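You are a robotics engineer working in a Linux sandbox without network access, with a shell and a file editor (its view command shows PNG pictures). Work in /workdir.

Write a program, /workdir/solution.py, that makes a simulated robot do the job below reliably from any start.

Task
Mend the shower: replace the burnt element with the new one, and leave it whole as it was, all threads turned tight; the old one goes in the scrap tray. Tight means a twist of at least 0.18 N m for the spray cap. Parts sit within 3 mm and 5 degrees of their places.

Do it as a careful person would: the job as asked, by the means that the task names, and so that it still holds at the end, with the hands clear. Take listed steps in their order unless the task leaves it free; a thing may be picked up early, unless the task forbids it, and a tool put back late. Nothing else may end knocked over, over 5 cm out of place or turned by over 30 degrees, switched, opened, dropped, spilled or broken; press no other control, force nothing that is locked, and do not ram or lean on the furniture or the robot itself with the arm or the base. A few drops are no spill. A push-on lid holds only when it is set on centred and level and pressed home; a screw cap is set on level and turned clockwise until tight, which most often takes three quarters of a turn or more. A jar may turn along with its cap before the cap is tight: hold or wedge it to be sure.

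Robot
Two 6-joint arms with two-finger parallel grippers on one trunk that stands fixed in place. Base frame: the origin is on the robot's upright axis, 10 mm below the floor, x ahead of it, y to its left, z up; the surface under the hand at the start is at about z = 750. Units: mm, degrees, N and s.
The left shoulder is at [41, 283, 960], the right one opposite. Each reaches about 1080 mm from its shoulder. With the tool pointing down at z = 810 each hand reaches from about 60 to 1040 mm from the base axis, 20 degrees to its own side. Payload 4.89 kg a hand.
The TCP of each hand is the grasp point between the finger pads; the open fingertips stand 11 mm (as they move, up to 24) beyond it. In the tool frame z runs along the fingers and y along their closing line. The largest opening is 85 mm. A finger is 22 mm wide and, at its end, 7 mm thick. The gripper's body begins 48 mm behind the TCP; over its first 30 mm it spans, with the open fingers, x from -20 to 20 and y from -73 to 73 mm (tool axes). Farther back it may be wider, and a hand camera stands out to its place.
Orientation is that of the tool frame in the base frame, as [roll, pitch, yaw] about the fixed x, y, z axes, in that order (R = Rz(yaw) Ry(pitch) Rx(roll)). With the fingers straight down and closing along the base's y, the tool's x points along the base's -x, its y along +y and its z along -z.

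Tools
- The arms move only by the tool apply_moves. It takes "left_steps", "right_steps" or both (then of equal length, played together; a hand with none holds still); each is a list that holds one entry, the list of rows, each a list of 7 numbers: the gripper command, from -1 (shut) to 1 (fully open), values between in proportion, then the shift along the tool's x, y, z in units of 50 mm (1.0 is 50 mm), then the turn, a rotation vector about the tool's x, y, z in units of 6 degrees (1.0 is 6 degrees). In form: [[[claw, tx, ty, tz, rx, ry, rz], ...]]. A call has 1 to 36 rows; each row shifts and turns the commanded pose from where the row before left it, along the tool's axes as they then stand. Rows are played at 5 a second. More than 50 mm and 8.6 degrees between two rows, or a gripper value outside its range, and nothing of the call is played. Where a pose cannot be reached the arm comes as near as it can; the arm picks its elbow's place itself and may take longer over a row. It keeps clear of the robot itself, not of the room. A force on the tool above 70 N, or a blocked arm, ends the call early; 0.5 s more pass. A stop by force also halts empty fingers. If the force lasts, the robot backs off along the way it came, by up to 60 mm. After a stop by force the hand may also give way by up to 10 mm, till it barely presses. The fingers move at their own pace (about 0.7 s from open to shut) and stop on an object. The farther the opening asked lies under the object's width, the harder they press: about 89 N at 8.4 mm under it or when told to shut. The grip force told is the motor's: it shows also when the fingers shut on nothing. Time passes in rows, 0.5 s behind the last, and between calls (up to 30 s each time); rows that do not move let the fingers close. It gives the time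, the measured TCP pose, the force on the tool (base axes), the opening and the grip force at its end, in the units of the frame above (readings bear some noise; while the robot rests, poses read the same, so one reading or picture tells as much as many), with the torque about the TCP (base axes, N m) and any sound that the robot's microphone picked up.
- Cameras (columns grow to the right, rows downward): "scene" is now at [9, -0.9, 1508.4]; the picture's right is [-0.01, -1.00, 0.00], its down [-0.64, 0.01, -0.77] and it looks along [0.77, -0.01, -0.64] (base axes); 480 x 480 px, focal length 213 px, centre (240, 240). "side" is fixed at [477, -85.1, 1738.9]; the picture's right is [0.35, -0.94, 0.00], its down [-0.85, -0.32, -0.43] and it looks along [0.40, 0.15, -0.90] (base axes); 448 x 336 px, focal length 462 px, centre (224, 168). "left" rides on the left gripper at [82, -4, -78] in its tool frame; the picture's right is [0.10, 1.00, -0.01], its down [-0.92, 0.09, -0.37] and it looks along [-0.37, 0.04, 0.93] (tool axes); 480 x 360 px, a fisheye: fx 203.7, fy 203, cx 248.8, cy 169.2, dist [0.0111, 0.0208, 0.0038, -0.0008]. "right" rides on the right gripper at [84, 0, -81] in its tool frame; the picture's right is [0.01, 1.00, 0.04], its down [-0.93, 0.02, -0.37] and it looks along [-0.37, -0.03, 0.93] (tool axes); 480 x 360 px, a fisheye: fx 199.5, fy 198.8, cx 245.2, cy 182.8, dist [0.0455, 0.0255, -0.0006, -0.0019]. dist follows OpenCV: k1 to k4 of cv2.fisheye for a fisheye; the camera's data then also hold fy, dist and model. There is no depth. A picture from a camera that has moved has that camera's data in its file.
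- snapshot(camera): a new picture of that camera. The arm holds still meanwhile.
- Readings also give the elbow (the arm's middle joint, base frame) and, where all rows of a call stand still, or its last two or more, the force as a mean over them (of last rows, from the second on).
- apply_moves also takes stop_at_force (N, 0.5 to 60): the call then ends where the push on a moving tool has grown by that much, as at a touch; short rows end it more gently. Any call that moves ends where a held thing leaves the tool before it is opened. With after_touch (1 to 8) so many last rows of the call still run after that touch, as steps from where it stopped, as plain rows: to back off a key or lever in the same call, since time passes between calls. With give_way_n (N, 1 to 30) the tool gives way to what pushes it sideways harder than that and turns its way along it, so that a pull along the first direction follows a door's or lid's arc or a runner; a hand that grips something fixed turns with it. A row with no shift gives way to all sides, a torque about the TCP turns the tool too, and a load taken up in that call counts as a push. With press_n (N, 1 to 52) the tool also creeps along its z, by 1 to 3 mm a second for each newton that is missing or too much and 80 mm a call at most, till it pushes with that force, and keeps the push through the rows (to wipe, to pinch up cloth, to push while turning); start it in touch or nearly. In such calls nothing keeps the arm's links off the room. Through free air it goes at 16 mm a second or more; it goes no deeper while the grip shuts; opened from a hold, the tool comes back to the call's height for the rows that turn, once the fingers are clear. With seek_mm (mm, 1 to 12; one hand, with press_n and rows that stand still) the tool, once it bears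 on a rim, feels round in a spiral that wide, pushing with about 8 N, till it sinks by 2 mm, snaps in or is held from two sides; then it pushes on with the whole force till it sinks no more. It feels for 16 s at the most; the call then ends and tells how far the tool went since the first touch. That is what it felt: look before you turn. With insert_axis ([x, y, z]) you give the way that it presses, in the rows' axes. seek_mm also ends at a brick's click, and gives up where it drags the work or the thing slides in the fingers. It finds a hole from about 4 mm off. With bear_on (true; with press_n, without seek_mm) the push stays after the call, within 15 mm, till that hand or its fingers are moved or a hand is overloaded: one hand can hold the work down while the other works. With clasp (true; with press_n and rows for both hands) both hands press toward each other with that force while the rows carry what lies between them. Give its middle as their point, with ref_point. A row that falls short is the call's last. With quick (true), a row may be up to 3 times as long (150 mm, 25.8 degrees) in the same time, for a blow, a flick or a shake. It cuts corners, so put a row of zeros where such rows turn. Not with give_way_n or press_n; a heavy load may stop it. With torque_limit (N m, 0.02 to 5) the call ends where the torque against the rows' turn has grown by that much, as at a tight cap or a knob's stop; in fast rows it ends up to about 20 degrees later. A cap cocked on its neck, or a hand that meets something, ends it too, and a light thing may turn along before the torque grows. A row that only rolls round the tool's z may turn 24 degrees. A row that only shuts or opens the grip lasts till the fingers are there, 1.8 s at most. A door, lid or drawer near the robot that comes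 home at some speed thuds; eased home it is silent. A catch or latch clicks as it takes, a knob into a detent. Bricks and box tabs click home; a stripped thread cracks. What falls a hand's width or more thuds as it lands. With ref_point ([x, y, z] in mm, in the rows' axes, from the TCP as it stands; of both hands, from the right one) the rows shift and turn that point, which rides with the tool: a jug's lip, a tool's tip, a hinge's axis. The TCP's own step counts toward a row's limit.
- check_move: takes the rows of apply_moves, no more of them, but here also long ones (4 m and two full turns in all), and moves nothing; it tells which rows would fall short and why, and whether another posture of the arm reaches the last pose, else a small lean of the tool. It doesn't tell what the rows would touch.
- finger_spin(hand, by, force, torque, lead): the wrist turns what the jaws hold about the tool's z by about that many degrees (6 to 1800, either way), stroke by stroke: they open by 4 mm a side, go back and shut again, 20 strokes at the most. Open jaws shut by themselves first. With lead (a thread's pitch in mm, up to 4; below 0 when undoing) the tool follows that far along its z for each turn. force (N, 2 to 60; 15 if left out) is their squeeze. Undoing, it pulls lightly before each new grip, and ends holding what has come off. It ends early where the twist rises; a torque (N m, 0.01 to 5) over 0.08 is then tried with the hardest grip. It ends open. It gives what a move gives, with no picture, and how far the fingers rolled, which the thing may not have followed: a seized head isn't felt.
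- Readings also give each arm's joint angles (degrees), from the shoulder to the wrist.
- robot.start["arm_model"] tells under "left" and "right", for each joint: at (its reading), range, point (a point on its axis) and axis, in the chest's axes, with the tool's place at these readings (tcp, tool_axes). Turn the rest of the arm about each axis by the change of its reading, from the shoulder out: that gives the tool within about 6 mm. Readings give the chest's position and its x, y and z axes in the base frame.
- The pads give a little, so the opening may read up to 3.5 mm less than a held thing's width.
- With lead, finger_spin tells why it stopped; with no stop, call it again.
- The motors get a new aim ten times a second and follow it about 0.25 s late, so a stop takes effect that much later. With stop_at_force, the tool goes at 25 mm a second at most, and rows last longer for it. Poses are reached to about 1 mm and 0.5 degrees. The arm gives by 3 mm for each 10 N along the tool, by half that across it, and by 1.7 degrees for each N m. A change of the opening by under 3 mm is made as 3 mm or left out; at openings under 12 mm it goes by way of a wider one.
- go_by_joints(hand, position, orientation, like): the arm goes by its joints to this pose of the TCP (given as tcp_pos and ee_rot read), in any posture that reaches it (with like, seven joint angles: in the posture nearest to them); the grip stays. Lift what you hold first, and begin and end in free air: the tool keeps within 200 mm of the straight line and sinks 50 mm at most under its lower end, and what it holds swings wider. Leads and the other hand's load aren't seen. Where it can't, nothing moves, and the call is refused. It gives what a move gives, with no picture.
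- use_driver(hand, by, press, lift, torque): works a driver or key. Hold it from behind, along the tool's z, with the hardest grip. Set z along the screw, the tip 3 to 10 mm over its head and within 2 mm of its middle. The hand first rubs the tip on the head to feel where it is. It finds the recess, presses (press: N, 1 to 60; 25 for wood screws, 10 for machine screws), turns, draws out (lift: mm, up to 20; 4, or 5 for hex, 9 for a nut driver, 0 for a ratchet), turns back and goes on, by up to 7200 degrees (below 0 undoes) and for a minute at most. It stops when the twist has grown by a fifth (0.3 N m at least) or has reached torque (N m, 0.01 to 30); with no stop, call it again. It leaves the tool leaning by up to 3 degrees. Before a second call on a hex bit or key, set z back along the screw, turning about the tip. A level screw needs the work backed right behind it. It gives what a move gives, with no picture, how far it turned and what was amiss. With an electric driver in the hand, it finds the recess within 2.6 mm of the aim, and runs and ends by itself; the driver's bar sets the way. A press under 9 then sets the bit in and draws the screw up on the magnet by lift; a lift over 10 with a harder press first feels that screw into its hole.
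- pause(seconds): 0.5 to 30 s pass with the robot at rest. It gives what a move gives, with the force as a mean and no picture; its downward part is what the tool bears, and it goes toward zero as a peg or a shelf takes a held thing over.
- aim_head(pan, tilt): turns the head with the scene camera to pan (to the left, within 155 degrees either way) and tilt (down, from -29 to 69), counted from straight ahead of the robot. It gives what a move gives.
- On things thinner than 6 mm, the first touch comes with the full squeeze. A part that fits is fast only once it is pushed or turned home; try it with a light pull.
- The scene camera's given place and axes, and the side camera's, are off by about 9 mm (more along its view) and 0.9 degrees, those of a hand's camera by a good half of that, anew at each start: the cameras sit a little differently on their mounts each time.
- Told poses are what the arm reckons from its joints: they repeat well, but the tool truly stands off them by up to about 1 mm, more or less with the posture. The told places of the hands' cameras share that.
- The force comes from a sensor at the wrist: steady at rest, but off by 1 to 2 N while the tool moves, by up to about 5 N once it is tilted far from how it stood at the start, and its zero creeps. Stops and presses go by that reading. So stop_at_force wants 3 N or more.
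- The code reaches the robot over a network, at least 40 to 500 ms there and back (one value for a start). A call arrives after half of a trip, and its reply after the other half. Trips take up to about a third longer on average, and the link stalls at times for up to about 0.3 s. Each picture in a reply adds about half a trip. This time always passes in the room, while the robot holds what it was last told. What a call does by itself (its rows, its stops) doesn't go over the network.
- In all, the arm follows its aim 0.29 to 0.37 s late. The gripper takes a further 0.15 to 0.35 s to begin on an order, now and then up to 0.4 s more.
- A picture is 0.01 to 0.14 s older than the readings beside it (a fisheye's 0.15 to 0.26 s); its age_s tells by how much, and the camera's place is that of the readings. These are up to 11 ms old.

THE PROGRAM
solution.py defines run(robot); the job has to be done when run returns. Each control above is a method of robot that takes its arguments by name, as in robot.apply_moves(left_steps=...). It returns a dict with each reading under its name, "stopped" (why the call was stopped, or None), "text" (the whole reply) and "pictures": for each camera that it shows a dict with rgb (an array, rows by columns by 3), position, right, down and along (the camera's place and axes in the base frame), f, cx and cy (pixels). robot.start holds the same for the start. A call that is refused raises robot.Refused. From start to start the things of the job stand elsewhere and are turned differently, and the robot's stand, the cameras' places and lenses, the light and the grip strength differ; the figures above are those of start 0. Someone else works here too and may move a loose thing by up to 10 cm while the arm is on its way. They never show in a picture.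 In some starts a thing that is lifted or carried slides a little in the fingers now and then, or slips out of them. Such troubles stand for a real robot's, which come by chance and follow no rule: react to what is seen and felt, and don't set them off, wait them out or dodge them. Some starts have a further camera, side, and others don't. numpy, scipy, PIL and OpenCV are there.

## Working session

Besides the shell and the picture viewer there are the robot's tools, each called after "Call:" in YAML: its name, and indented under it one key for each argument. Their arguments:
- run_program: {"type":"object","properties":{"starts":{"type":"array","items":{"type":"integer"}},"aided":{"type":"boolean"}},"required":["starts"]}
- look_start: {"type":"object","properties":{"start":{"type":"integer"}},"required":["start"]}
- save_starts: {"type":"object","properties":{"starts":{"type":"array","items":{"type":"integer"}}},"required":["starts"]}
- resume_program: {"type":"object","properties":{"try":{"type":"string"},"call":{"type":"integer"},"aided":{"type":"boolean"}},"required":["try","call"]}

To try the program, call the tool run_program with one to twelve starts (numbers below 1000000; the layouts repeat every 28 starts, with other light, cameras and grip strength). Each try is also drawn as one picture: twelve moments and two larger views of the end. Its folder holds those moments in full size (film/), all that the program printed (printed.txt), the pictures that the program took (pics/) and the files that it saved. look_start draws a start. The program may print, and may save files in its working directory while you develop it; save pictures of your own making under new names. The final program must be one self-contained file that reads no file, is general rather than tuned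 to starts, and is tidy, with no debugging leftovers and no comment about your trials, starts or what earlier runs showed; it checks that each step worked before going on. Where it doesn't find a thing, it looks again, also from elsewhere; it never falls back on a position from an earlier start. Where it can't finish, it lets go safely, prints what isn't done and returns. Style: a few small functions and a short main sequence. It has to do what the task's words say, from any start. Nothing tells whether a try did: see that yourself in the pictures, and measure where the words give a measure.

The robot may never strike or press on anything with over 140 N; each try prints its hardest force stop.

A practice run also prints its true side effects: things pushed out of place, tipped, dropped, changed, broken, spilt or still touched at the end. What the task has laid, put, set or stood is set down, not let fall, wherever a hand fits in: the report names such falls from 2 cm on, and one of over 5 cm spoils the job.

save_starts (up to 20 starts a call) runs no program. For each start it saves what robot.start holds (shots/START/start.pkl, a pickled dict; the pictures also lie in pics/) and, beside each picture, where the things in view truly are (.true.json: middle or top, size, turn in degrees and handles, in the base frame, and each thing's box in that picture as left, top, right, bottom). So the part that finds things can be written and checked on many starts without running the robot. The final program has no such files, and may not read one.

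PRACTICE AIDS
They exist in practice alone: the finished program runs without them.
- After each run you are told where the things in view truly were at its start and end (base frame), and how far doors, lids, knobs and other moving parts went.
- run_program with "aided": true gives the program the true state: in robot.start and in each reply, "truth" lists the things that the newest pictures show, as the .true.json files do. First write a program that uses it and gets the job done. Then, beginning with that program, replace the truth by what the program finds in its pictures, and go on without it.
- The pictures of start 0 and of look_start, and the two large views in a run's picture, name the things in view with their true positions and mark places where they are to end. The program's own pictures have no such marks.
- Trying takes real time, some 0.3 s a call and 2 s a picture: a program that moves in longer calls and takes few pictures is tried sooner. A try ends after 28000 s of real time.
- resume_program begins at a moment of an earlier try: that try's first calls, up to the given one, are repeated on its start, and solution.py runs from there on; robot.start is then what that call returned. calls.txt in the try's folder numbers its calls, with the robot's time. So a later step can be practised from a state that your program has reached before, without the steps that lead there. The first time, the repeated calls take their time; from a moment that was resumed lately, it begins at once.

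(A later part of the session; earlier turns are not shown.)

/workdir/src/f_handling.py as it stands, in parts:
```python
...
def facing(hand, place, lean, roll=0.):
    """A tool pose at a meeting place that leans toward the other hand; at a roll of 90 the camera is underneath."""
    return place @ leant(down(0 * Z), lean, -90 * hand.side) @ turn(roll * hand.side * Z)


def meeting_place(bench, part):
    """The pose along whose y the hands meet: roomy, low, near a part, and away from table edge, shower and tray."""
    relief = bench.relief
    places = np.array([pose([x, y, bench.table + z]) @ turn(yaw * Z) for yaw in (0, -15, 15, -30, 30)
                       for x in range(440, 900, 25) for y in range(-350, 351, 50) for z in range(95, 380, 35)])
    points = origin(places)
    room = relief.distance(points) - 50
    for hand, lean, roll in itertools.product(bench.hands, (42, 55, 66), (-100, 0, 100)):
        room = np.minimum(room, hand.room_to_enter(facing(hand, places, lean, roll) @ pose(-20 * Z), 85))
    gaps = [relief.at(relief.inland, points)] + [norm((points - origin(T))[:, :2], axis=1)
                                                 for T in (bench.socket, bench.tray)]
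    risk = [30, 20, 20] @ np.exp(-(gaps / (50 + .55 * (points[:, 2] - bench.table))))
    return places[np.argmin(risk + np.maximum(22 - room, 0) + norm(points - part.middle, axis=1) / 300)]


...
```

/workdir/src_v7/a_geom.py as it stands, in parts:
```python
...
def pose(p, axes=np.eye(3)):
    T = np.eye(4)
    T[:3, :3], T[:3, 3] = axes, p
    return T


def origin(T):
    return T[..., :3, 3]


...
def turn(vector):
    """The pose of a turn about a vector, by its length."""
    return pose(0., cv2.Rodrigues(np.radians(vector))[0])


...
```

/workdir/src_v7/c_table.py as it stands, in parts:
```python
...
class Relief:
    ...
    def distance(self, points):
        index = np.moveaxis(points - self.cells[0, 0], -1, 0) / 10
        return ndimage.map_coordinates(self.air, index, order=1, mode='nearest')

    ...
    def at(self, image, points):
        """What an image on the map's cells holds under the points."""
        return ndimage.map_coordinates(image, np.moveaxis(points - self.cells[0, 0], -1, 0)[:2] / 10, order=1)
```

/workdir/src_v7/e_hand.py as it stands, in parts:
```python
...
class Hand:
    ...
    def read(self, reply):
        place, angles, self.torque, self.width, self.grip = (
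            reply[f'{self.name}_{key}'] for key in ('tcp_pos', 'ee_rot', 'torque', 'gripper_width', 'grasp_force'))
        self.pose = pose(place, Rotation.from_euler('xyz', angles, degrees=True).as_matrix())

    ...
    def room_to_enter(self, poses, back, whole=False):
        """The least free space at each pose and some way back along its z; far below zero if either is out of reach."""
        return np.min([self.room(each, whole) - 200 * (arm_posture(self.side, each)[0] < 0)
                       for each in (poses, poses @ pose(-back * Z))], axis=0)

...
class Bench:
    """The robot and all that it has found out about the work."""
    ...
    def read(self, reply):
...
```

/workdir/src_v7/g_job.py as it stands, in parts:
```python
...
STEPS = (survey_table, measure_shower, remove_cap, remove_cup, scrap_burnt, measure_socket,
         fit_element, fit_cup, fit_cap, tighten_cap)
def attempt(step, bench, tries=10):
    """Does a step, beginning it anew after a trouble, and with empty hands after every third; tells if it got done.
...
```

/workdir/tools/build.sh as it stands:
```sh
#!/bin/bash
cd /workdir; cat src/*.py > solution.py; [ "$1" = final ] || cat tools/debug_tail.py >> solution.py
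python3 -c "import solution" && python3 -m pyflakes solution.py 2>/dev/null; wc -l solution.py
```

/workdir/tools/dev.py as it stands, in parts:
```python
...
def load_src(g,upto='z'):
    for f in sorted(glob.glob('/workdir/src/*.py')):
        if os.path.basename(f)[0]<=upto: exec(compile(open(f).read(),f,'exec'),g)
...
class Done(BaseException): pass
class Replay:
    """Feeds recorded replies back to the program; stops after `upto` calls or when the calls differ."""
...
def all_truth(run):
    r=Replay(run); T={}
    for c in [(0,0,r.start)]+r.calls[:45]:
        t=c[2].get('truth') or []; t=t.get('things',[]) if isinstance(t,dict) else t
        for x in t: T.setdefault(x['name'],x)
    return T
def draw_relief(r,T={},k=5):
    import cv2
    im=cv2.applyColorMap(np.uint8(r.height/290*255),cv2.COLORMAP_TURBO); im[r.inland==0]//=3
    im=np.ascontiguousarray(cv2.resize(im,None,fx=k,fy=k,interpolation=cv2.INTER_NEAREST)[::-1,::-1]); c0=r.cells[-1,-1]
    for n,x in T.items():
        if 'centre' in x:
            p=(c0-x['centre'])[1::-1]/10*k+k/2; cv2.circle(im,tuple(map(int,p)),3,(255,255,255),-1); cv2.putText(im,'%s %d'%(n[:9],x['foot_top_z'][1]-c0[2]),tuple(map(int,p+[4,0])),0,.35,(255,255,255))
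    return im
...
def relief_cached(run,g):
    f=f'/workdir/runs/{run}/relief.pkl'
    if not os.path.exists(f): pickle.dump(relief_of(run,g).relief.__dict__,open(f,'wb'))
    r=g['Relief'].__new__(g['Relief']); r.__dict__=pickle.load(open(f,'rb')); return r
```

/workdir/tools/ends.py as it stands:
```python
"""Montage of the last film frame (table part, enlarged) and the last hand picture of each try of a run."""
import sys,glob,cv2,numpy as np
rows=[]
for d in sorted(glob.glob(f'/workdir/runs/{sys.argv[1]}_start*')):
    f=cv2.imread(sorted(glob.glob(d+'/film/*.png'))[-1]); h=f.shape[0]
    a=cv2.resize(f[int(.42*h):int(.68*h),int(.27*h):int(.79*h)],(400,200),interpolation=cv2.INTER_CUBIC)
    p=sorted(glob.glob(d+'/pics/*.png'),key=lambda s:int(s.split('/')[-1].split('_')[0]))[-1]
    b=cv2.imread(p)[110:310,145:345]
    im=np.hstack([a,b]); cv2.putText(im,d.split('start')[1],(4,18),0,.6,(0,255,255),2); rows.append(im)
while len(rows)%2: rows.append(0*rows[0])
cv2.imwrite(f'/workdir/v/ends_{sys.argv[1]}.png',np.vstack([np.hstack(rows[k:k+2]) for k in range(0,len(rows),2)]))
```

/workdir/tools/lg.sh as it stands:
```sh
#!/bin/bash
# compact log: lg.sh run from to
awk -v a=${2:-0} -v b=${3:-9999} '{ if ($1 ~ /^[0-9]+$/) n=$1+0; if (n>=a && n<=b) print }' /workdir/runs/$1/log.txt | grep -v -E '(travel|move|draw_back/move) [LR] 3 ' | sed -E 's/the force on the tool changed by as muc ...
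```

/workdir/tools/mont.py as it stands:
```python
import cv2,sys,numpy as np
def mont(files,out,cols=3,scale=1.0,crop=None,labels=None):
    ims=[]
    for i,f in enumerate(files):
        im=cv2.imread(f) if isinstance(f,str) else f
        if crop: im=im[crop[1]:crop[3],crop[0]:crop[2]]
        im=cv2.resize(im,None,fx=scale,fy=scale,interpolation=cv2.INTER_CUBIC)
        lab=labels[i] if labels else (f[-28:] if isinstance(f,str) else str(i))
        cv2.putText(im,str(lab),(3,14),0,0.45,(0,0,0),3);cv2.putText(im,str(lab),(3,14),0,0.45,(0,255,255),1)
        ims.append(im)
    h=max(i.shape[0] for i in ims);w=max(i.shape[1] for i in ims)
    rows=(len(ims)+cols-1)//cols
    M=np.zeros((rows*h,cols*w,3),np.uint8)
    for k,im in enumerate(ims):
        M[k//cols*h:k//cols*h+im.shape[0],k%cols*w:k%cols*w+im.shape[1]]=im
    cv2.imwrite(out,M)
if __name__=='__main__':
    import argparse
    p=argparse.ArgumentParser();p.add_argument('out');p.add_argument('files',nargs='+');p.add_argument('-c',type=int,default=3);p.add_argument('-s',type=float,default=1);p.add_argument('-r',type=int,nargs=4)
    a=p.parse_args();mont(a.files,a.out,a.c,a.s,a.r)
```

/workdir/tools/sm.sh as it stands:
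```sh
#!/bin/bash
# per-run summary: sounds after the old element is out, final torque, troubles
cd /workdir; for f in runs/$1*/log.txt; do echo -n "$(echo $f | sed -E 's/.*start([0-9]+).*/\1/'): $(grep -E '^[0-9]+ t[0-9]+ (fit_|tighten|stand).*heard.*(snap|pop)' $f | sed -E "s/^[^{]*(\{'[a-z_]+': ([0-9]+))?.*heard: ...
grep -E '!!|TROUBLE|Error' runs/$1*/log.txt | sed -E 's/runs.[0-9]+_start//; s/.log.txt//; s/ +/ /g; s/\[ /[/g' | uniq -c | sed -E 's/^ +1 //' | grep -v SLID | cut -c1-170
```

```bash
cd /workdir && tools/lg.sh 046_start200 132 175 170 | grep -v -E "> (fit|find)" | cut -c1-150; cat tools/drops.py; python3 - <<'EOF'
import sys; sys.path.insert(0,'/workdir/tools')
from dev import *
load_src(globals())
r=relief_cached('046_start200',globals())
cv2.imwrite('/tmp/m.png',draw_relief(r,all_truth('046_start200'),6))
EOF
```

```text
132 t335 fit_element/fetch/take_up/pick/travel R 19 [827.5 -231.2 816.1] [-170.6 -17.7 91.8] F [0. -0.2 0.6] Tz 0.0 w 33.1 g 0.1 
134 fit_element/fetch/take_up/pick SNAP right new eleme [815, -211, 744] y-85 t92; spray cap [600, 309, 762] y153 t0; burnt ele [817, 311, 748] y69 t9
135 t339 fit_element/fetch/take_up/pick/feel R 6 {'saf': 4.0} [825.1 -225.7 797.1] [-171. -18.3 92.9] F [0. 0.2 0.9] Tz 0.02 w 33.1 g 0.0 
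136 fit_element/fetch/take_up/pick SNAP right new eleme [815, -211, 744] y-85 t92; spray cap [600, 309, 762] y153 t0; burnt ele [817, 311, 748] y69 t9
137 t340 fit_element/fetch/take_up/pick/feel R 2 {'saf': 4.0} [825. -225.7 797.2] [-171.1 -17.8 92.4] F [-0.1 -0.4 0.6] Tz -0.01 w 33.1 g 0.1 
138 t343 fit_element/fetch/take_up/pick/take/feel R 10 {'saf': 5} [819.7 -213.9 764.5] [-170.6 -17.7 92.3] F [0.2 -0.2 0.7] Tz 0.01 w 33.1 g 0.1 
141 t348 fit_element/fetch/take_up/pick/take/grasp/jaws R 3 [819.3 -214.3 764. ] [-171.1 -17.8 91.9] F [0. -0.4 0.5] Tz -0.01 w 20.0 g 25.6 
142 t349 fit_element/fetch/take_up/pick/draw_back/move R 4 [828. -228.9 810.9] [-171.1 -17.8 91.9] F [0. -0.2 0.3] Tz -0.02 w 20.0 g 25.7 
144 t357 fit_element/fetch/pass_over_table/set_down/bring/travel R 20 [612.3 -179.1 833.5] [178.1 8.1 -117.8] F [0.4 0.1 0.3] Tz 0.02 w 20.0 g 24.7 
145 t361 fit_element/fetch/pass_over_table/set_down/bring/travel R 19 [595.6 10.2 813.7] [-179.8 -11.7 0.2] F [0.4 -0.1 0.3] Tz 0.01 w 20.0 g 25.2 
147 fit_element/fetch/pass_over_table/set_down/bring/inspect SNAP right new eleme [602, 10, 793] y63 t86; spray cap [600, 309, 762] y153 t0; burnt ele
 > inspect [-28.6 0.1 19.1] ax[80.8 0.1 9.2]
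148 t365 fit_element/fetch/pass_over_table/set_down/bring/move R 4 [600.3 10.7 815.8] [-179.9 -3.4 -0.2] F [0.1 -0.1 -0.1] Tz -0.01 w 20.0 g 25.1 
150 t369 fit_element/fetch/pass_over_table/set_down/lower/feel R 11 {'saf': 4.0} [601. 9.9 777.4] [-180. -3. 0.3] F [0.5 -0.1 0.2] Tz 0.03 w 20.0 g 25
151 t372 fit_element/fetch/pass_over_table/set_down/lower/feel R 22 {'saf': 4.0} [600.5 9.7 768.8] [-180. -3. 0.3] F [0.8 -0.2 0.2] Tz 0.02 w 20.0 g 2
152 t374 fit_element/fetch/pass_over_table/set_down/let_go/release/jaws R 3 [600.5 9.8 768.8] [179.5 -3. 0.3] F [0.7 -0.3 0.2] Tz 0.03 w 38.0 g 0.0 
153 t375 fit_element/fetch/pass_over_table/set_down/let_go/draw_back/move R 4 [597.7 10.3 818.8] [179.5 -3.1 0.3] F [0.5 0. -0.1] Tz -0.02 w 38.0 g 0.
154 t382 fit_element/fetch/locate/look_for/look_at/rest/travel R 29 [461.2 -471.1 1123.8] [179.6 -0.3 -179.9] F [0.3 0. 0. ] Tz -0.02 w 38.0 g 0.1 
156 t390 fit_element/fetch/locate/look_for/look_at/travel L 25 [564.1 -51.3 865.5] [-180. 0.1 59.9] F [0. -0.4 0. ] Tz 0.01 w 85.1 g 0.1 
158 fit_element/fetch/locate/look_for/look_at SNAP left new eleme [601, 10, 744] y103 t92; spray cap [600, 309, 762] y153 t0
 > grip_on right (0.1, np.float64(30.0)) [603.7 10.6 760. ] ax[0. 0. -90.] span 21
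159 t398 fit_element/fetch/take_up/pick/travel/rest/travel L 25 [458.6 469.4 1124.4] [-180. 0.1 -179.7] F [0.4 -0.4 0.1] Tz 0.02 w 85.1 g 0.1 
161 t406 fit_element/fetch/take_up/pick/travel R 30 [607.5 8.9 815.2] [179.8 -0.2 0.1] F [1.1 0.3 0.7] Tz 0.02 w 32.9 g 0.1 
163 fit_element/fetch/take_up/pick SNAP right new eleme [601, 10, 744] y103 t92; spray cap [600, 309, 762] y153 t0
164 t410 fit_element/fetch/take_up/pick/feel R 7 {'saf': 4.0} [602.7 10.2 795.1] [179.8 -0.1 0.6] F [0.9 0.1 0.4] Tz 0.02 w 32.9 g 0.0 
165 fit_element/fetch/take_up/pick SNAP right new eleme [601, 10, 744] y103 t92; spray cap [600, 309, 762] y153 t0
166 t412 fit_element/fetch/take_up/pick/feel R 2 {'saf': 4.0} [603.9 9.6 794.3] [179.8 -0.1 0.1] F [0.6 0.1 0.7] Tz 0.01 w 32.9 g 0.2 
167 t414 fit_element/fetch/take_up/pick/take/feel R 10 {'saf': 5} [602.8 9.6 760.2] [-179.8 0. 0.6] F [0.7 -0.2 0.5] Tz 0.01 w 32.9 g 0.0 
170 t419 fit_element/fetch/take_up/pick/take/grasp/jaws R 3 [603.2 9.8 760.4] [179.7 0.4 0.6] F [0.3 -0.4 0.3] Tz 0.0 w 20.0 g 20.9 
171 t421 fit_element/fetch/take_up/pick/draw_back/move R 4 [603.5 9.8 809.6] [179.7 0.4 0.6] F [0.2 -0.2 0.4] Tz 0.0 w 20.0 g 20.5 
 > meeting_place [765. -300. 1038.] yaw 15
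173 t427 fit_element/fetch/hand_over/bring/travel R 29 [538.8 -83.7 847. ] [-174.1 3.2 -11. ] F [0.2 -0.1 0.4] Tz -0.01 w 16.8 g 0.0 STOP row 8 the he
 !! SLID new element right [-1.5 -0.2 15.7] 92 -> [29. -7. 101.8] 92 at 173 fit_element/fetch/hand_over/bring/travel
TROUBLE fit_element/fetch/hand_over/bring/travel/read the new element slipped out of the fingers
174 t430 fit_element/fetch/locate/look_for/look_at/travel R 7 [467.5 -81.9 864.7] [-179.9 -0.1 -0.2] F [0.8 -0.5 0.5] Tz 0.01 w 16.8 g 0.0 
175 fit_element/fetch/locate/look_for/look_at SNAP right new eleme [563, -79, 744] y-101 t92; spray cap [600, 309, 762] y153 t0
# every slip or injected drop of some runs: where it began and where the part ended (relative to the shower)
import sys,re; sys.path.insert(0,'tools')
from dev import *
for f in sorted(glob.glob(f'runs/{sys.argv[1]}*/log.txt')):
    L=open(f).read().split('\n'); r=None; o=[]
    for i,l in enumerate(L):
        m=re.match(r'TROUBLE (\S+) the (.*) slipped',l)
        if not m: continue
        run=f.split('/')[1]; r=r or Replay(run); n=[int(x.split()[0]) for x in L[:i] if x[:1].isdigit()][-1]
        tb=float([x for x in L if 'table_height' in x and '>' in x][-1].split()[-1]); inj=[x for x in L[i-8:i] if 'DROP' in x]
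        k=r.calls[n-1]; h='left' if 'left_steps' in k[1] else 'right'; p=np.array(k[2][h+'_tcp_pos']); e=None
        for c in r.calls[n+2:n+16]:
            t=c[2].get('truth') or []; t=t.get('things',[]) if isinstance(t,dict) else t
            for x in t:
                if x['name']==m[2] and (e is None or c[0]=='snapshot'): e=np.array(x['centre'])
        o.append(('' if inj else 'REAL ')+m[2].replace('heating ','').replace('spray ','')[:3]+' h%d'%(p[2]-tb)+(' d%d z%d'%(np.hypot(*(e-p)[:2]),e[2]-tb) if e is not None else ' ?'))
    if o: print(f.split('start')[1][:-8],', '.join(o))
```

View /tmp/m.png

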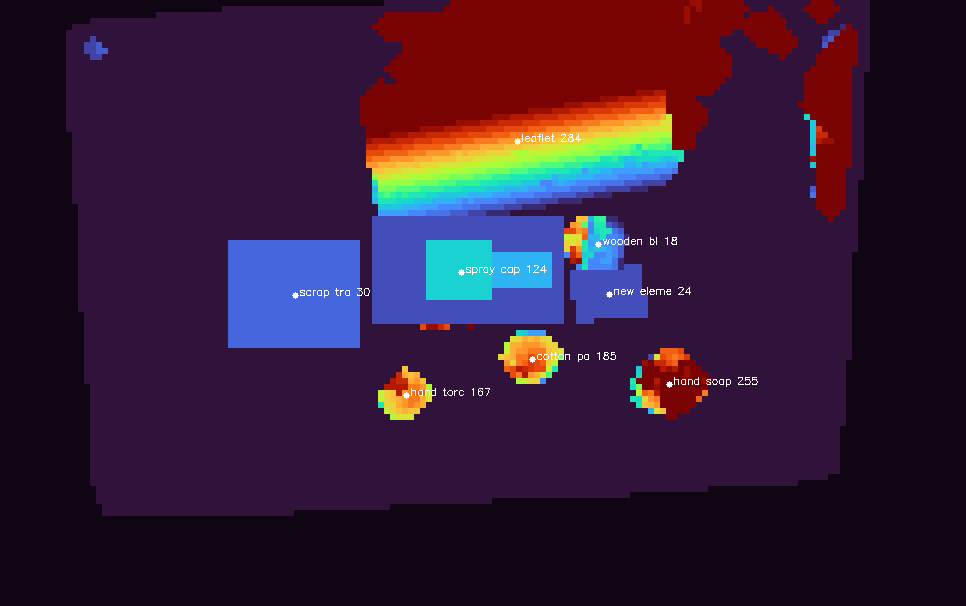

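```bash
cd /workdir && for r in 03 04; do python3 tools/drops.py $r 2>/dev/null; done > /tmp/drops.txt; python3 - <<'EOF'
import re,numpy as np
D=[(m[1],int(m[2]),int(m[3]),int(m[4])) for m in re.finditer(r'(\w+) h(\d+) d(\d+) z(-?\d+)',open('/tmp/drops.txt').read())]
U=[int(m[1]) for m in re.finditer(r' h(\d+) \?',open('/tmp/drops.txt').read())]
print(len(D),'unknown',U)
for a,b in((0,90),(90,130),(130,180),(180,240),(240,500)):
    s=[x for x in D if a<=x[1]<b]; print(a,b,len(s),'floor',sum(x[3]<-100 for x in s),sorted(x[2] for x in s if x[3]>-100))
EOF
grep -h -E "> meeting_place" runs/04[2356]*/log.txt | awk '{gsub(/[\[\]]/," "); print int(($5-740)/35+.5)*35}' | sort -n | uniq -c | tr '\n' ';'; grep -E "> meeting_place" runs/04[2356]*/log.txt | sed -E 's/[][]/ /g; s/runs.//; s/.log.txt//' | awk '$6>900{print $1,$4,$5,$6}' | uniq | tr '\n' ';'
```

```text
7 unknown []
0 90 4 floor 0 [17, 23, 45, 75]
90 130 2 floor 0 [0, 44]
130 180 0 floor 0 []
180 240 1 floor 0 [36]
240 500 0 floor 0 []
     17 70;     48 105;     24 140;      8 175;      4 210;      2 245;      2 315;042_start144: 865. -150. 968.;042_start148: 890. -100. 905.;043_start145: 865. -150. 965.5;043_start152: 865. -150. 904.;043_start156: 815. -50. 944.5;045_start182: 765. -350. 930.5;046_start191: 665. -300. 912.5;046_start200: 765. -300. 1038.;
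```

```bash
cd /workdir; ls runs/*/calls.pkl | cut -d/ -f2 | cut -c1-3 | uniq -c | tr '\n' ';'; echo; : > /tmp/drops.txt; for f in $(grep -l "slipped" runs/0[34]*/log.txt); do d=$(dirname $f); [ -f $d/calls.pkl ] && python3 tools/drops.py $(basename $d) 2>&1 | tail -1 >> /tmp/drops.txt; done; grep -c . /tmp/drops.txt; grep -i error /tmp/drops.txt | head -3; python3 - <<'EOF'
import re,numpy as np
D=[(m[1],int(m[2]),int(m[3]),int(m[4])) for m in re.finditer(r'(\w+) h(\d+) d(\d+) z(-?\d+)',open('/tmp/drops.txt').read())]
U=[int(m[1]) for m in re.finditer(r' h(\d+) \?',open('/tmp/drops.txt').read())]
print(len(D),'unknown',U)
for a,b in((0,90),(90,130),(130,180),(180,240),(240,500)):
    s=[x for x in D if a<=x[1]<b]; print(a,b,len(s),'floor',sum(x[3]<-100 for x in s),sorted(x[2] for x in s if x[3]>-100))
EOF
```

```text
      2 015;      2 016;      5 017;     12 018;      1 019;      8 020;     10 021;     10 022;      9 023;     12 024;     11 032;     11 033;     10 034;     11 035;     12 036;     11 037;      3 039;      7 040;      3 041;     12 042;     12 043;     12 045;     12 046;
31
50 unknown []
0 90 18 floor 0 [5, 17, 23, 25, 27, 27, 28, 32, 33, 34, 45, 56, 60, 63, 70, 75, 90, 110]
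90 130 13 floor 0 [0, 5, 8, 23, 24, 30, 34, 44, 49, 82, 94, 105, 193]
130 180 10 floor 0 [44, 49, 58, 62, 84, 124, 132, 148, 160, 285]
180 240 8 floor 0 [36, 41, 74, 81, 168, 183, 184, 207]
240 500 1 floor 1 []
```

```bash
cd /workdir && cat > exp/t_meet.py <<'EOF'
import sys; sys.path.insert(0,'tools')
from dev import *
load_src(globals())
def meeting_place(bench, part):
    relief = bench.relief
    places = np.array([pose([x, y, bench.table + z]) @ turn(yaw * Z) for yaw in (0, -15, 15, -30, 30)
                       for x in range(440, 900, 25) for y in range(-350, 351, 50) for z in range(95, 380, 35)])
    points = origin(places)
    room = relief.distance(points) - 50
    for hand, lean, roll in itertools.product(bench.hands, (42, 55, 66), (-100, 0, 100)):
        room = np.minimum(room, hand.room_to_enter(facing(hand, places, lean, roll) @ pose(-20 * Z), 85))
    gaps = [relief.at(relief.inland, points)] + [norm((points - origin(T))[:, :2], axis=1)
                                                 for T in (bench.socket, bench.tray)]
    h=points[:, 2] - bench.table
    risk = [30, 20, 20] @ np.exp(-(gaps / (50 + .55 * h)))
    o=[]
    for w in (0,.5,1,2):
        k=np.argmin(risk + w*(h/100)**2+ np.maximum(22 - room, 0) + norm(points - part.middle, axis=1) / 300)
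        o.append('(%d %d h%d in%d r%d)'%(*points[k,:2],h[k],gaps[0][k],room[k]))
    print(run,*o,flush=True); raise Done()
import io
for run in sys.argv[1:]:
    b=Bench(Replay(run))
    try:
        for s in STEPS: attempt(s,b)
    except Done: pass
EOF
(timeout 570 python3 exp/t_meet.py 046_start200 042_start144 042_start148 043_start145 | grep -v Trying &
timeout 570 python3 exp/t_meet.py 043_start152 043_start156 045_start182 046_start191 | grep -v Trying; wait)
```

```text
043_start152 (865 -150 h165 in377 r22) (865 -150 h165 in377 r22) (865 -150 h165 in377 r22) (865 -150 h165 in377 r22)
043_start156 (815 -50 h200 in281 r24) (815 -50 h200 in281 r24) (815 -50 h200 in281 r24) (740 -50 h165 in209 r20)
045_start182 (765 -350 h200 in170 r36) (765 -350 h200 in170 r36) (765 -350 h200 in170 r36) (765 -350 h200 in170 r36)
046_start191 (665 -300 h165 in219 r37) (640 250 h95 in155 r29) (640 250 h95 in155 r29) (640 250 h95 in155 r29)
046_start200 (765 -300 h305 in277 r22) (540 350 h130 in89 r24) (540 350 h130 in89 r24) (515 250 h95 in58 r23)
042_start144 (865 -150 h235 in381 r35) (865 -150 h235 in381 r35) (865 -150 h235 in381 r35) (515 150 h95 in52 r21)
042_start148 (890 -100 h165 in321 r29) (890 -100 h165 in321 r29) (715 -100 h95 in152 r22) (715 -100 h95 in152 r22)
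043_start145 (865 -150 h235 in409 r22) (865 -150 h235 in409 r22) (865 -150 h235 in409 r22) (490 100 h95 in59 r31)
```

```bash
cd /workdir && python3 - <<'EOF'
f='src/f_handling.py'; s=open(f).read()
old="""    risk = [30, 20, 20] @ np.exp(-(gaps / (50 + .55 * (points[:, 2] - bench.table))))
"""
new="""    heights = points[:, 2] - bench.table
    risk = [30, 20, 20] @ np.exp(-(gaps / (50 + .55 * heights))) + (heights / 100) ** 2
"""
assert s.count(old)==1; open(f,'w').write(s.replace(old,new))
EOF
tools/build.sh
```

```text
1737 solution.py
```

Call:
run_program:
  starts: [200,191,148,201,202,203,204,205,206,207,208,209]
  aided: true

```text
start 200: the program ran to its end; ended at 776 s after 321 calls; force stops 0; side effects: none; picture: runs/047_start200/film.png
truly, at the start (base frame, mm): new element middle [815.0, -211.0, 744.0], turned -85.0 degrees; spray cap middle [851.0, 36.0, 829.0], turned -87.0 degrees; scrap top [813.0, 313.0, 737.0], turned -89.0 degrees; hand soap bottle middle [665.0, -311.0, 860.0], turned -98.0 degrees; cotton pad pack middle [676.0, 64.0, 825.0], turned 145.0 degrees
truly, at the end (base frame, mm): new element middle [851.0, 36.0, 818.0], turned -84.0 degrees; spray cap middle [851.0, 36.0, 829.0], turned -28.0 degrees; burnt element middle [819.0, 315.0, 748.0], turned 69.0 degrees; scrap top [813.0, 313.0, 737.0], turned -89.0 degrees; hand soap bottle middle [665.0, -311.0, 860.0], turned -98.0 degrees
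The shower is mended.
calls 321 real 620 s cpu 58 s

start 191: the program ran to its end; ended at 827 s after 341 calls; force stops 0; side effects: none; picture: runs/047_start191/film.png
truly, at the start (base frame, mm): new element middle [783.0, -390.0, 761.0], turned -59.0 degrees; spray cap middle [844.0, -55.0, 860.0], turned 92.0 degrees; scrap top [858.0, 224.0, 751.0], turned -102.0 degrees
truly, at the end (base frame, mm): new element middle [844.0, -55.0, 846.0], turned 87.0 degrees; spray cap middle [844.0, -55.0, 859.0], turned 122.0 degrees; burnt element middle [872.0, 222.0, 765.0], turned 90.0 degrees; scrap top [858.0, 224.0, 751.0], turned -102.0 degrees; dish soap bottle middle [751.0, -523.0, 845.0], turned 26.0 degrees
Trying to pull the burnt element out and lay it in the scrap tray: the burnt element slipped out of the fingers.
The shower is mended.
calls 341 real 640 s cpu 63 s

start 148: the program ran to its end; ended at 764 s after 304 calls; force stops 0; side effects: none; picture: runs/047_start148/film.png
truly, at the start (base frame, mm): new element middle [792.0, 131.0, 752.0], turned 0.0 degrees; spray cap middle [871.0, 206.0, 841.0], turned 0.0 degrees; scrap top [793.0, 443.0, 744.0], turned -92.0 degrees; glued pipe middle [635.0, 326.0, 796.0], turned 80.0 degrees; scrap tray middle [793.0, 443.0, 755.0], turned -92.0 degrees
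truly, at the end (base frame, mm): new element middle [871.0, 206.0, 829.0], turned -77.0 degrees; spray cap middle [871.0, 206.0, 841.0], turned 155.0 degrees; burnt element middle [786.0, 438.0, 756.0], turned 91.0 degrees; scrap top [793.0, 443.0, 744.0], turned -92.0 degrees; glued pipe middle [635.0, 326.0, 796.0], turned 80.0 degrees
The shower is mended.
calls 304 real 602 s cpu 56 s

start 201: the program ran to its end; ended at 668 s after 291 calls; force stops 0; side effects: none; picture: runs/047_start201/film.png
truly, at the start (base frame, mm): new element middle [891.0, -274.0, 742.0], turned -108.0 degrees; spray cap middle [816.0, 52.0, 827.0], turned 1.0 degrees; scrap top [802.0, 333.0, 735.0], turned -99.0 degrees; hand soap bottle middle [696.0, -100.0, 858.0], turned -15.0 degrees; glued pipe middle [775.0, -264.0, 786.0], turned -86.0 degrees; wooden block middle [852.0, -171.0, 740.0], turned -73.0 degrees
truly, at the end (base frame, mm): new element middle [816.0, 52.0, 816.0], turned -90.0 degrees; spray cap middle [816.0, 52.0, 826.0], turned 105.0 degrees; burnt element middle [803.0, 333.0, 746.0], turned 70.0 degrees; scrap top [802.0, 333.0, 735.0], turned -99.0 degrees
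The shower is mended.
calls 291 real 563 s cpu 57 s

start 202: the program ran to its end; ended at 752 s after 297 calls; force stops 0; side effects: none; picture: runs/047_start202/film.png
truly, at the start (base frame, mm): new element middle [736.0, -211.0, 746.0], turned -76.0 degrees; spray cap middle [849.0, -148.0, 834.0], turned 45.0 degrees; scrap top [902.0, 110.0, 738.0], turned -94.0 degrees; hand soap bottle middle [585.0, -377.0, 861.0], turned -172.0 degrees; dish soap bottle middle [674.0, -9.0, 831.0], turned -19.0 degrees; wooden block middle [814.0, -415.0, 743.0], turned -71.0 degrees
truly, at the end (base frame, mm): new element middle [849.0, -148.0, 822.0], turned 75.0 degrees; spray cap middle [849.0, -148.0, 833.0], turned 58.0 degrees; burnt element middle [902.0, 102.0, 750.0], turned -14.0 degrees; scrap top [902.0, 111.0, 738.0], turned -94.0 degrees; hand soap bottle middle [585.0, -377.0, 861.0], turned -172.0 degrees
The shower is mended.
calls 297 real 598 s cpu 57 s

start 203: the program ran to its end; ended at 764 s after 311 calls; force stops 0; side effects: none; picture: runs/047_start203/film.png
truly, at the start (base frame, mm): new element middle [793.0, -197.0, 756.0], turned -24.0 degrees; spray cap middle [857.0, -33.0, 844.0], turned 117.0 degrees; scrap top [944.0, 210.0, 748.0], turned -103.0 degrees; wooden block middle [741.0, -244.0, 754.0], turned -53.0 degrees; glued pipe middle [752.0, 250.0, 799.0], turned 157.0 degrees
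truly, at the end (base frame, mm): new element middle [857.0, -33.0, 831.0], turned 78.0 degrees; spray cap middle [857.0, -33.0, 842.0], turned 41.0 degrees; burnt element middle [938.0, 211.0, 760.0], turned 128.0 degrees; scrap top [944.0, 210.0, 748.0], turned -103.0 degrees
Trying to put the heating cup back: the heating cup is no longer where it was.
The shower is mended.
calls 311 real 600 s cpu 57 s

start 204: the program ran to its end; ended at 746 s after 308 calls; force stops 0; side effects: none; picture: runs/047_start204/film.png
truly, at the start (base frame, mm): new element middle [791.0, 125.0, 752.0], turned 0.0 degrees; spray cap middle [871.0, 206.0, 841.0], turned 0.0 degrees; scrap top [793.0, 443.0, 744.0], turned -92.0 degrees; hand soap bottle middle [643.0, 666.0, 868.0], turned -137.0 degrees; glued pipe middle [635.0, 326.0, 796.0], turned 80.0 degrees; scrap tray middle [793.0, 443.0, 755.0], turned -92.0 degrees
truly, at the end (base frame, mm): new element middle [871.0, 206.0, 829.0], turned -78.0 degrees; spray cap middle [871.0, 206.0, 841.0], turned 157.0 degrees; burnt element middle [792.0, 442.0, 756.0], turned 90.0 degrees; scrap top [792.0, 442.0, 744.0], turned -92.0 degrees; hand soap bottle middle [643.0, 666.0, 868.0], turned -137.0 degrees; glued pipe middle [635.0, 326.0, 796.0], turned 80.0 degrees
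The shower is mended.
calls 308 real 599 s cpu 56 s

start 205: the program ran to its end; ended at 938 s after 335 calls; force stops 0; side effects: none; picture: runs/047_start205/film.png
truly, at the start (base frame, mm): new element middle [964.0, -341.0, 756.0], turned 118.0 degrees; spray cap middle [901.0, -140.0, 845.0], turned -20.0 degrees; scrap top [930.0, 128.0, 748.0], turned -81.0 degrees; cotton pad pack middle [696.0, 58.0, 836.0], turned -37.0 degrees; dish soap bottle middle [742.0, -331.0, 841.0], turned -113.0 degrees
truly, at the end (base frame, mm): heating cup middle [901.0, -139.0, 841.0], turned -100.0 degrees; new element middle [901.0, -140.0, 833.0], turned 81.0 degrees; spray cap middle [901.0, -140.0, 845.0], turned 82.0 degrees; burnt element middle [942.0, 102.0, 760.0], turned 164.0 degrees; scrap top [931.0, 128.0, 748.0], turned -81.0 degrees; dish soap bottle middle [742.0, -331.0, 841.0], turned -113.0 degrees
The shower is mended.
calls 335 real 710 s cpu 60 s

start 206: the program ran to its end; ended at 756 s after 321 calls; force stops 0; side effects: none; picture: runs/047_start206/film.png
truly, at the start (base frame, mm): new element middle [691.0, -279.0, 749.0], turned 150.0 degrees; spray cap middle [861.0, -111.0, 839.0], turned 46.0 degrees; scrap top [904.0, 134.0, 741.0], turned -94.0 degrees; cotton pad pack middle [661.0, 163.0, 829.0], turned 153.0 degrees; hand soap bottle middle [696.0, 31.0, 864.0], turned -168.0 degrees; wooden block middle [743.0, -351.0, 747.0], turned -103.0 degrees
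truly, at the end (base frame, mm): heating cup middle [861.0, -111.0, 834.0], turned -100.0 degrees; new element middle [861.0, -111.0, 827.0], turned -102.0 degrees; spray cap middle [861.0, -111.0, 838.0], turned 113.0 degrees; burnt element middle [867.0, 139.0, 753.0], turned -2.0 degrees; scrap top [904.0, 134.0, 741.0], turned -94.0 degrees
Trying to plug the new element in: the new element slipped out of the fingers.
The shower is mended.
calls 321 real 611 s cpu 64 s

start 207: the program ran to its end; ended at 685 s after 294 calls; force stops 0; side effects: none; picture: runs/047_start207/film.png
truly, at the start (base frame, mm): new element middle [816.0, -179.0, 743.0], turned -117.0 degrees; spray cap middle [850.0, 71.0, 827.0], turned -86.0 degrees; scrap top [838.0, 360.0, 735.0], turned -70.0 degrees; cotton pad pack middle [775.0, -391.0, 824.0], turned 50.0 degrees; scrap tray middle [838.0, 360.0, 747.0], turned -70.0 degrees
truly, at the end (base frame, mm): new element middle [850.0, 71.0, 816.0], turned -89.0 degrees; spray cap middle [850.0, 71.0, 827.0], turned -72.0 degrees; burnt element middle [838.0, 355.0, 747.0], turned 129.0 degrees; scrap top [838.0, 360.0, 735.0], turned -70.0 degrees; cotton pad pack middle [775.0, -391.0, 824.0], turned 50.0 degrees
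The shower is mended.
calls 294 real 577 s cpu 55 s

start 208: the program ran to its end; ended at 708 s after 307 calls; force stops 0; side effects: none; picture: runs/047_start208/film.png
truly, at the start (base frame, mm): new element middle [955.0, -215.0, 751.0], turned 50.0 degrees; spray cap middle [848.0, 21.0, 846.0], turned 163.0 degrees; scrap top [794.0, 278.0, 742.0], turned -92.0 degrees; hair cream tub middle [688.0, -134.0, 814.0], turned -72.0 degrees; scrap tray middle [794.0, 278.0, 752.0], turned -92.0 degrees; wooden block middle [820.0, -253.0, 749.0], turned -84.0 degrees
truly, at the end (base frame, mm): new element middle [848.0, 21.0, 832.0], turned -84.0 degrees; spray cap middle [848.0, 21.0, 844.0], turned 29.0 degrees; burnt element middle [798.0, 280.0, 755.0], turned 8.0 degrees; scrap top [793.0, 277.0, 742.0], turned -92.0 degrees
Trying to put the heating cup back: the heating cup is no longer where it was.
The shower is mended.
calls 307 real 621 s cpu 58 s

start 209: the program ran to its end; ended at 681 s after 288 calls; force stops 0; side effects: none; picture: runs/047_start209/film.png
truly, at the start (base frame, mm): new element middle [742.0, -157.0, 762.0], turned -137.0 degrees; spray cap middle [828.0, 17.0, 859.0], turned 132.0 degrees; scrap top [798.0, 311.0, 753.0], turned -92.0 degrees; hand soap bottle middle [685.0, 549.0, 877.0], turned 75.0 degrees
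truly, at the end (base frame, mm): new element middle [828.0, 17.0, 845.0], turned -87.0 degrees; spray cap middle [828.0, 17.0, 857.0], turned -79.0 degrees; burnt element middle [801.0, 317.0, 766.0], turned 70.0 degrees; scrap top [798.0, 311.0, 753.0], turned -92.0 degrees; hand soap bottle middle [685.0, 549.0, 877.0], turned 75.0 degrees
The shower is mended.
calls 288 real 544 s cpu 55 s
```

```bash
cd /workdir; tools/sm.sh 047 | grep -v "end wall"; python3 tools/drops.py 047 2>&1 | tail -20; python3 tools/clear.py 047 2>&1 | cut -c1-110
```

```text
148: snap@20, seek1 Tz0.74; 191: snap@20, seek2 Tz0.75; 200: snap@20, seek1 Tz0.77; 201: snap@20, seek1 Tz0.49; 202: snap@38, seek2 Tz0.75; 203: snap@8, seek2 Tz0.6; 204: snap@4, seek0 Tz0.73; 205: snap@20, seek2 Tz0.63; 206: snap@20, seek1 Tz0.89; 207: snap@8, seek1 Tz0.91; 208: snap@4, seek1 Tz0.61; 209: snap@38, seek0 Tz0.86; 
191:TROUBLE scrap_burnt/take_up/take_out/lift_out/feel/read the burnt element slipped out of the fingers
203: !! MOVED heating cup base [600. -111. 770.] 0 -> [655. -127. 770.] 0 at 213 fit_cup/fetch/take_up/pick/travel
203:TROUBLE fit_cup/fetch/take_up/pick the heating cup is no longer where it was
206:TROUBLE fit_element/fetch/hand_over/bring/travel/read the new element slipped out of the fingers
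208: !! MOVED heating cup base [600. 159. 767.] 0 -> [528. 133. 767.] 0 at 210 fit_cup/fetch/take_up/pick/travel
208:TROUBLE fit_cup/fetch/take_up/pick the heating cup is no longer where it was
191 REAL bur h173 d1 z99
206 REAL new h104 d98 z11
047 148 spray bottle 8 148 fit_element/fetch/take_up/pick/take/move 18
047 191 dish soap bottle 42 161 fit_element/fetch/take_up/pick/take/grasp/jaws 1
047 200 cotton pad pack 13 137 fit_element/fetch/take_up/pick/take/feel 17
047 201 hand soap bottle 24 157 fit_element/measure_element/travel 6
047 202 hand soap bottle 19 114 scrap_burnt/set_down/let_go/release/jaws 14
047 203 glued pipe 50 111 scrap_burnt/set_down/bring/travel 1
047 204 glued pipe 34 117 scrap_burnt/look_at_tray/look_at/travel 0
047 205 dish soap bottle 23 152 fit_element/fetch/pass_over_table/set_down/bring/t 6
047 206 hand soap bottle 25 122 measure_socket/look_around/travel 6
047 207 cotton pad pack 38 144 fit_element/fetch/hand_over/bring/travel 3
047 208 hair cream tub 56 178 fit_element/measure_element/show_foot/move 8
047 209 hand soap bottle 78 108 scrap_burnt/look_at_tray/look_at/travel 18
```

```bash
cd /workdir && rm -rf src_v8 && cp -r src src_v8 && tools/build.sh final && cp solution.py solution_048.py; echo "leftovers:"; grep -n -i -E "truth|pickle|open\(|debug|aided|trial|earlier|practice|_log" solution.py; echo "prints:"; grep -n "print(" solution.py; awk 'length>120' solution.py | wc -l; python3 - <<'EOF'
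import ast,re
s=open('/workdir/solution.py').read()
names={n.name for n in ast.walk(ast.parse(s)) if isinstance(n,(ast.FunctionDef,ast.ClassDef))}
print('unused:',[n for n in names if len(re.findall(r'\b'+n+r'\b',s))<2])
EOF
```

```text
1655 solution.py
leftovers:
prints:
1644:            print(f'Trying to {step.__doc__}: {trouble}.')
1655:    print('Not done: ' + ', '.join(step.__doc__ for step in left_over) if left_over else 'The shower is mended.')
0
unused: []
```

Call:
run_program:
  starts: [210,211,212,213,214,215,216,217,218,219,220,221]
  aided: false

```text
start 210: the program ran to its end; ended at 716 s after 306 calls; force stops 0; side effects: none; picture: runs/048_start210/film.png
truly, at the start (base frame, mm): new element middle [875.0, -139.0, 743.0], turned -171.0 degrees; spray cap middle [906.0, 130.0, 828.0], turned -82.0 degrees; scrap top [869.0, 420.0, 735.0], turned -81.0 degrees; cotton pad pack middle [724.0, 238.0, 823.0], turned 153.0 degrees; citric acid beaker middle [706.0, -227.0, 776.0], turned -167.0 degrees
truly, at the end (base frame, mm): new element middle [906.0, 130.0, 817.0], turned -80.0 degrees; spray cap middle [906.0, 130.0, 828.0], turned 11.0 degrees; burnt element middle [864.0, 420.0, 747.0], turned 71.0 degrees; scrap top [869.0, 420.0, 735.0], turned -81.0 degrees
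The shower is mended.

start 211: the program ran to its end; ended at 822 s after 351 calls; force stops 0; side effects: none; picture: runs/048_start211/film.png
truly, at the start (base frame, mm): new element middle [758.0, -319.0, 757.0], turned 158.0 degrees; spray cap middle [830.0, -20.0, 842.0], turned -7.0 degrees; scrap top [869.0, 273.0, 749.0], turned -104.0 degrees; wooden block middle [763.0, -242.0, 773.0], turned 138.0 degrees
truly, at the end (base frame, mm): new element middle [830.0, -20.0, 831.0], turned 84.0 degrees; spray cap middle [830.0, -20.0, 842.0], turned 87.0 degrees; burnt element middle [865.0, 272.0, 761.0], turned 113.0 degrees; scrap top [869.0, 274.0, 749.0], turned -104.0 degrees
Trying to plug the new element in: the new element is no longer where it was.
The shower is mended.

start 212: the program ran to its end; ended at 690 s after 292 calls; force stops 0; side effects: none; picture: runs/048_start212/film.png
truly, at the start (base frame, mm): new element middle [805.0, -2.0, 758.0], turned -95.0 degrees; spray cap middle [856.0, 224.0, 855.0], turned 27.0 degrees; scrap top [801.0, 475.0, 749.0], turned -89.0 degrees; dish soap bottle middle [592.0, 351.0, 843.0], turned 177.0 degrees; hand soap bottle middle [642.0, 154.0, 873.0], turned -74.0 degrees; scrap tray middle [801.0, 475.0, 760.0], turned -89.0 degrees
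truly, at the end (base frame, mm): new element middle [856.0, 224.0, 842.0], turned -77.0 degrees; spray cap middle [856.0, 224.0, 854.0], turned 131.0 degrees; burnt element middle [794.0, 468.0, 762.0], turned 72.0 degrees; scrap top [801.0, 475.0, 749.0], turned -89.0 degrees; dish soap bottle middle [592.0, 351.0, 843.0], turned 177.0 degrees
The shower is mended.

start 213: the program ran to its end; ended at 906 s after 358 calls; force stops 0; side effects: none; picture: runs/048_start213/film.png
truly, at the start (base frame, mm): new element middle [828.0, -495.0, 755.0], turned 110.0 degrees; spray cap middle [824.0, -268.0, 853.0], turned -29.0 degrees; scrap top [861.0, 8.0, 746.0], turned -88.0 degrees; wooden block middle [721.0, -482.0, 752.0], turned -124.0 degrees; citric acid beaker middle [670.0, -311.0, 787.0], turned 46.0 degrees
truly, at the end (base frame, mm): new element middle [824.0, -268.0, 840.0], turned -105.0 degrees; spray cap middle [824.0, -268.0, 852.0], turned -40.0 degrees; burnt element middle [858.0, 3.0, 759.0], turned 129.0 degrees; scrap top [861.0, 9.0, 746.0], turned -88.0 degrees; citric acid beaker middle [670.0, -311.0, 787.0], turned 46.0 degrees
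Trying to pull the burnt element out and lay it in the scrap tray: the burnt element slipped out of the fingers.
The shower is mended.

start 214: the program ran to its end; ended at 656 s after 293 calls; force stops 0; side effects: none; picture: runs/048_start214/film.png
truly, at the start (base frame, mm): new element middle [756.0, 56.0, 755.0], turned 163.0 degrees; spray cap middle [830.0, 129.0, 843.0], turned 83.0 degrees; scrap top [748.0, 408.0, 747.0], turned -75.0 degrees; wooden block middle [842.0, -125.0, 752.0], turned -73.0 degrees; hair cream tub middle [530.0, 623.0, 818.0], turned 127.0 degrees
truly, at the end (base frame, mm): new element middle [830.0, 129.0, 831.0], turned -75.0 degrees; spray cap middle [830.0, 129.0, 842.0], turned -43.0 degrees; burnt element middle [743.0, 399.0, 759.0], turned 113.0 degrees; scrap top [749.0, 408.0, 747.0], turned -75.0 degrees; hair cream tub middle [530.0, 623.0, 818.0], turned 127.0 degrees
The shower is mended.

start 215: the program ran to its end; ended at 1087 s after 425 calls; force stops 0; side effects: none; picture: runs/048_start215/film.png
truly, at the start (base frame, mm): new element middle [732.0, -279.0, 745.0], turned -98.0 degrees; spray cap middle [841.0, -122.0, 832.0], turned 56.0 degrees; scrap top [870.0, 167.0, 738.0], turned -84.0 degrees
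truly, at the end (base frame, mm): heating cup middle [843.0, -123.0, 827.0], turned 144.0 degrees; new element middle [841.0, -122.0, 820.0], turned 85.0 degrees; spray cap middle [841.0, -122.0, 831.0], turned -14.0 degrees; burnt element middle [870.0, 167.0, 750.0], turned 92.0 degrees; scrap top [871.0, 167.0, 738.0], turned -84.0 degrees
Trying to lift the heating cup off: the heating cup slipped out of the fingers.
Trying to plug the new element in: the new element slipped out of the fingers.
The shower is mended.

start 216: the program ran to its end; ended at 969 s after 360 calls; force stops 0; side effects: none; picture: runs/048_start216/film.png
truly, at the start (base frame, mm): new element middle [959.0, -310.0, 761.0], turned 13.0 degrees; spray cap middle [883.0, -93.0, 856.0], turned 18.0 degrees; scrap top [893.0, 170.0, 752.0], turned -106.0 degrees; dish soap bottle middle [689.0, 206.0, 845.0], turned -119.0 degrees; cotton pad pack middle [725.0, -58.0, 840.0], turned 84.0 degrees; tallow tub middle [816.0, -510.0, 843.0], turned 156.0 degrees; wooden block middle [889.0, -364.0, 758.0], turned -99.0 degrees
truly, at the end (base frame, mm): heating cup middle [882.0, -94.0, 851.0], turned -98.0 degrees; new element middle [883.0, -93.0, 843.0], turned 83.0 degrees; spray cap middle [883.0, -93.0, 855.0], turned -59.0 degrees; burnt element middle [896.0, 169.0, 765.0], turned 91.0 degrees; scrap top [893.0, 170.0, 752.0], turned -106.0 degrees
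The shower is mended.

start 217: the program ran to its end; ended at 783 s after 331 calls; force stops 0; side effects: none; picture: runs/048_start217/film.png
truly, at the start (base frame, mm): new element middle [875.0, -388.0, 744.0], turned 31.0 degrees; spray cap middle [885.0, -190.0, 831.0], turned -99.0 degrees; scrap top [936.0, 72.0, 736.0], turned -114.0 degrees; wooden block middle [859.0, -464.0, 741.0], turned -124.0 degrees
truly, at the end (base frame, mm): new element middle [885.0, -190.0, 820.0], turned 83.0 degrees; spray cap middle [885.0, -190.0, 831.0], turned -30.0 degrees; burnt element middle [936.0, 71.0, 748.0], turned 70.0 degrees; scrap top [936.0, 72.0, 736.0], turned -114.0 degrees
Trying to plug the new element in: the new element is no longer where it was.
The shower is mended.

start 218: the program ran to its end; ended at 811 s after 311 calls; force stops 0; side effects: none; picture: runs/048_start218/film.png
truly, at the start (base frame, mm): new element middle [734.0, -204.0, 757.0], turned 162.0 degrees; spray cap middle [832.0, -25.0, 853.0], turned -91.0 degrees; scrap top [850.0, 220.0, 747.0], turned -78.0 degrees; hand soap bottle middle [647.0, -365.0, 871.0], turned 63.0 degrees; spray bottle middle [719.0, 432.0, 878.0], turned -74.0 degrees; scrap tray middle [850.0, 220.0, 758.0], turned -78.0 degrees
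truly, at the end (base frame, mm): heating cup middle [832.0, -26.0, 849.0], turned -91.0 degrees; new element middle [832.0, -25.0, 841.0], turned 90.0 degrees; spray cap middle [832.0, -25.0, 853.0], turned 3.0 degrees; burnt element middle [857.0, 219.0, 761.0], turned 90.0 degrees; scrap top [850.0, 220.0, 747.0], turned -78.0 degrees; hand soap bottle middle [647.0, -365.0, 871.0], turned 63.0 degrees; spray bottle middle [719.0, 432.0, 878.0], turned -74.0 degrees
The shower is mended.

start 219: the program ran to its end; ended at 807 s after 346 calls; force stops 0; side effects: none; picture: runs/048_start219/film.png
truly, at the start (base frame, mm): new element middle [777.0, -387.0, 760.0], turned 99.0 degrees; spray cap middle [844.0, -55.0, 860.0], turned 92.0 degrees; scrap top [858.0, 225.0, 751.0], turned -102.0 degrees; cotton pad pack middle [659.0, 262.0, 840.0], turned -33.0 degrees; citric acid beaker middle [692.0, 30.0, 792.0], turned -67.0 degrees; hand torch middle [675.0, -106.0, 831.0], turned -130.0 degrees
truly, at the end (base frame, mm): heating cup middle [845.0, -54.0, 855.0], turned -95.0 degrees; new element middle [844.0, -55.0, 846.0], turned 86.0 degrees; spray cap middle [844.0, -55.0, 859.0], turned 117.0 degrees; burnt element middle [861.0, 228.0, 765.0], turned 86.0 degrees; scrap top [858.0, 225.0, 751.0], turned -102.0 degrees; cotton pad pack middle [659.0, 262.0, 840.0], turned -33.0 degrees
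The shower is mended.

start 220: the program ran to its end; ended at 980 s after 382 calls; force stops 0; side effects: none; picture: runs/048_start220/film.png
truly, at the start (base frame, mm): new element middle [787.0, -444.0, 762.0], turned -165.0 degrees; spray cap middle [885.0, -262.0, 858.0], turned -103.0 degrees; scrap top [937.0, 15.0, 752.0], turned -115.0 degrees; hand torch middle [702.0, -14.0, 832.0], turned -6.0 degrees; dish soap bottle middle [754.0, -173.0, 846.0], turned 93.0 degrees
truly, at the end (base frame, mm): heating cup middle [886.0, -263.0, 854.0], turned -103.0 degrees; new element middle [885.0, -262.0, 846.0], turned 80.0 degrees; spray cap middle [885.0, -262.0, 858.0], turned -71.0 degrees; burnt element middle [936.0, 14.0, 766.0], turned -179.0 degrees; scrap top [937.0, 15.0, 753.0], turned -115.0 degrees
The shower is mended.

start 221: the program ran to its end; ended at 818 s after 306 calls; force stops 0; side effects: none; picture: runs/048_start221/film.png
truly, at the start (base frame, mm): new element middle [761.0, -360.0, 743.0], turned -97.0 degrees; spray cap middle [838.0, -166.0, 839.0], turned -96.0 degrees; scrap top [852.0, 93.0, 734.0], turned -87.0 degrees; wooden block middle [865.0, -377.0, 756.0], turned -44.0 degrees
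truly, at the end (base frame, mm): heating cup middle [839.0, -166.0, 835.0], turned -97.0 degrees; new element middle [838.0, -166.0, 826.0], turned -98.0 degrees; spray cap middle [838.0, -166.0, 839.0], turned 96.0 degrees; burnt element middle [856.0, 94.0, 747.0], turned 91.0 degrees; scrap top [852.0, 93.0, 734.0], turned -87.0 degrees
The shower is mended.
```

```bash
cd /workdir && sed -i 's/f\[int(.42\*h):int(.68\*h),int(.27\*h):int(.79\*h)\]/f[int(.36*h):int(.72*h),f.shape[1]\/\/2-int(.36*h):f.shape[1]\/\/2+int(.36*h)]/' tools/ends.py && python3 tools/ends.py 048 && cmp solution.py runs/048_start221/solution.py && echo "same file as tested"
```

```text
same file as tested
```

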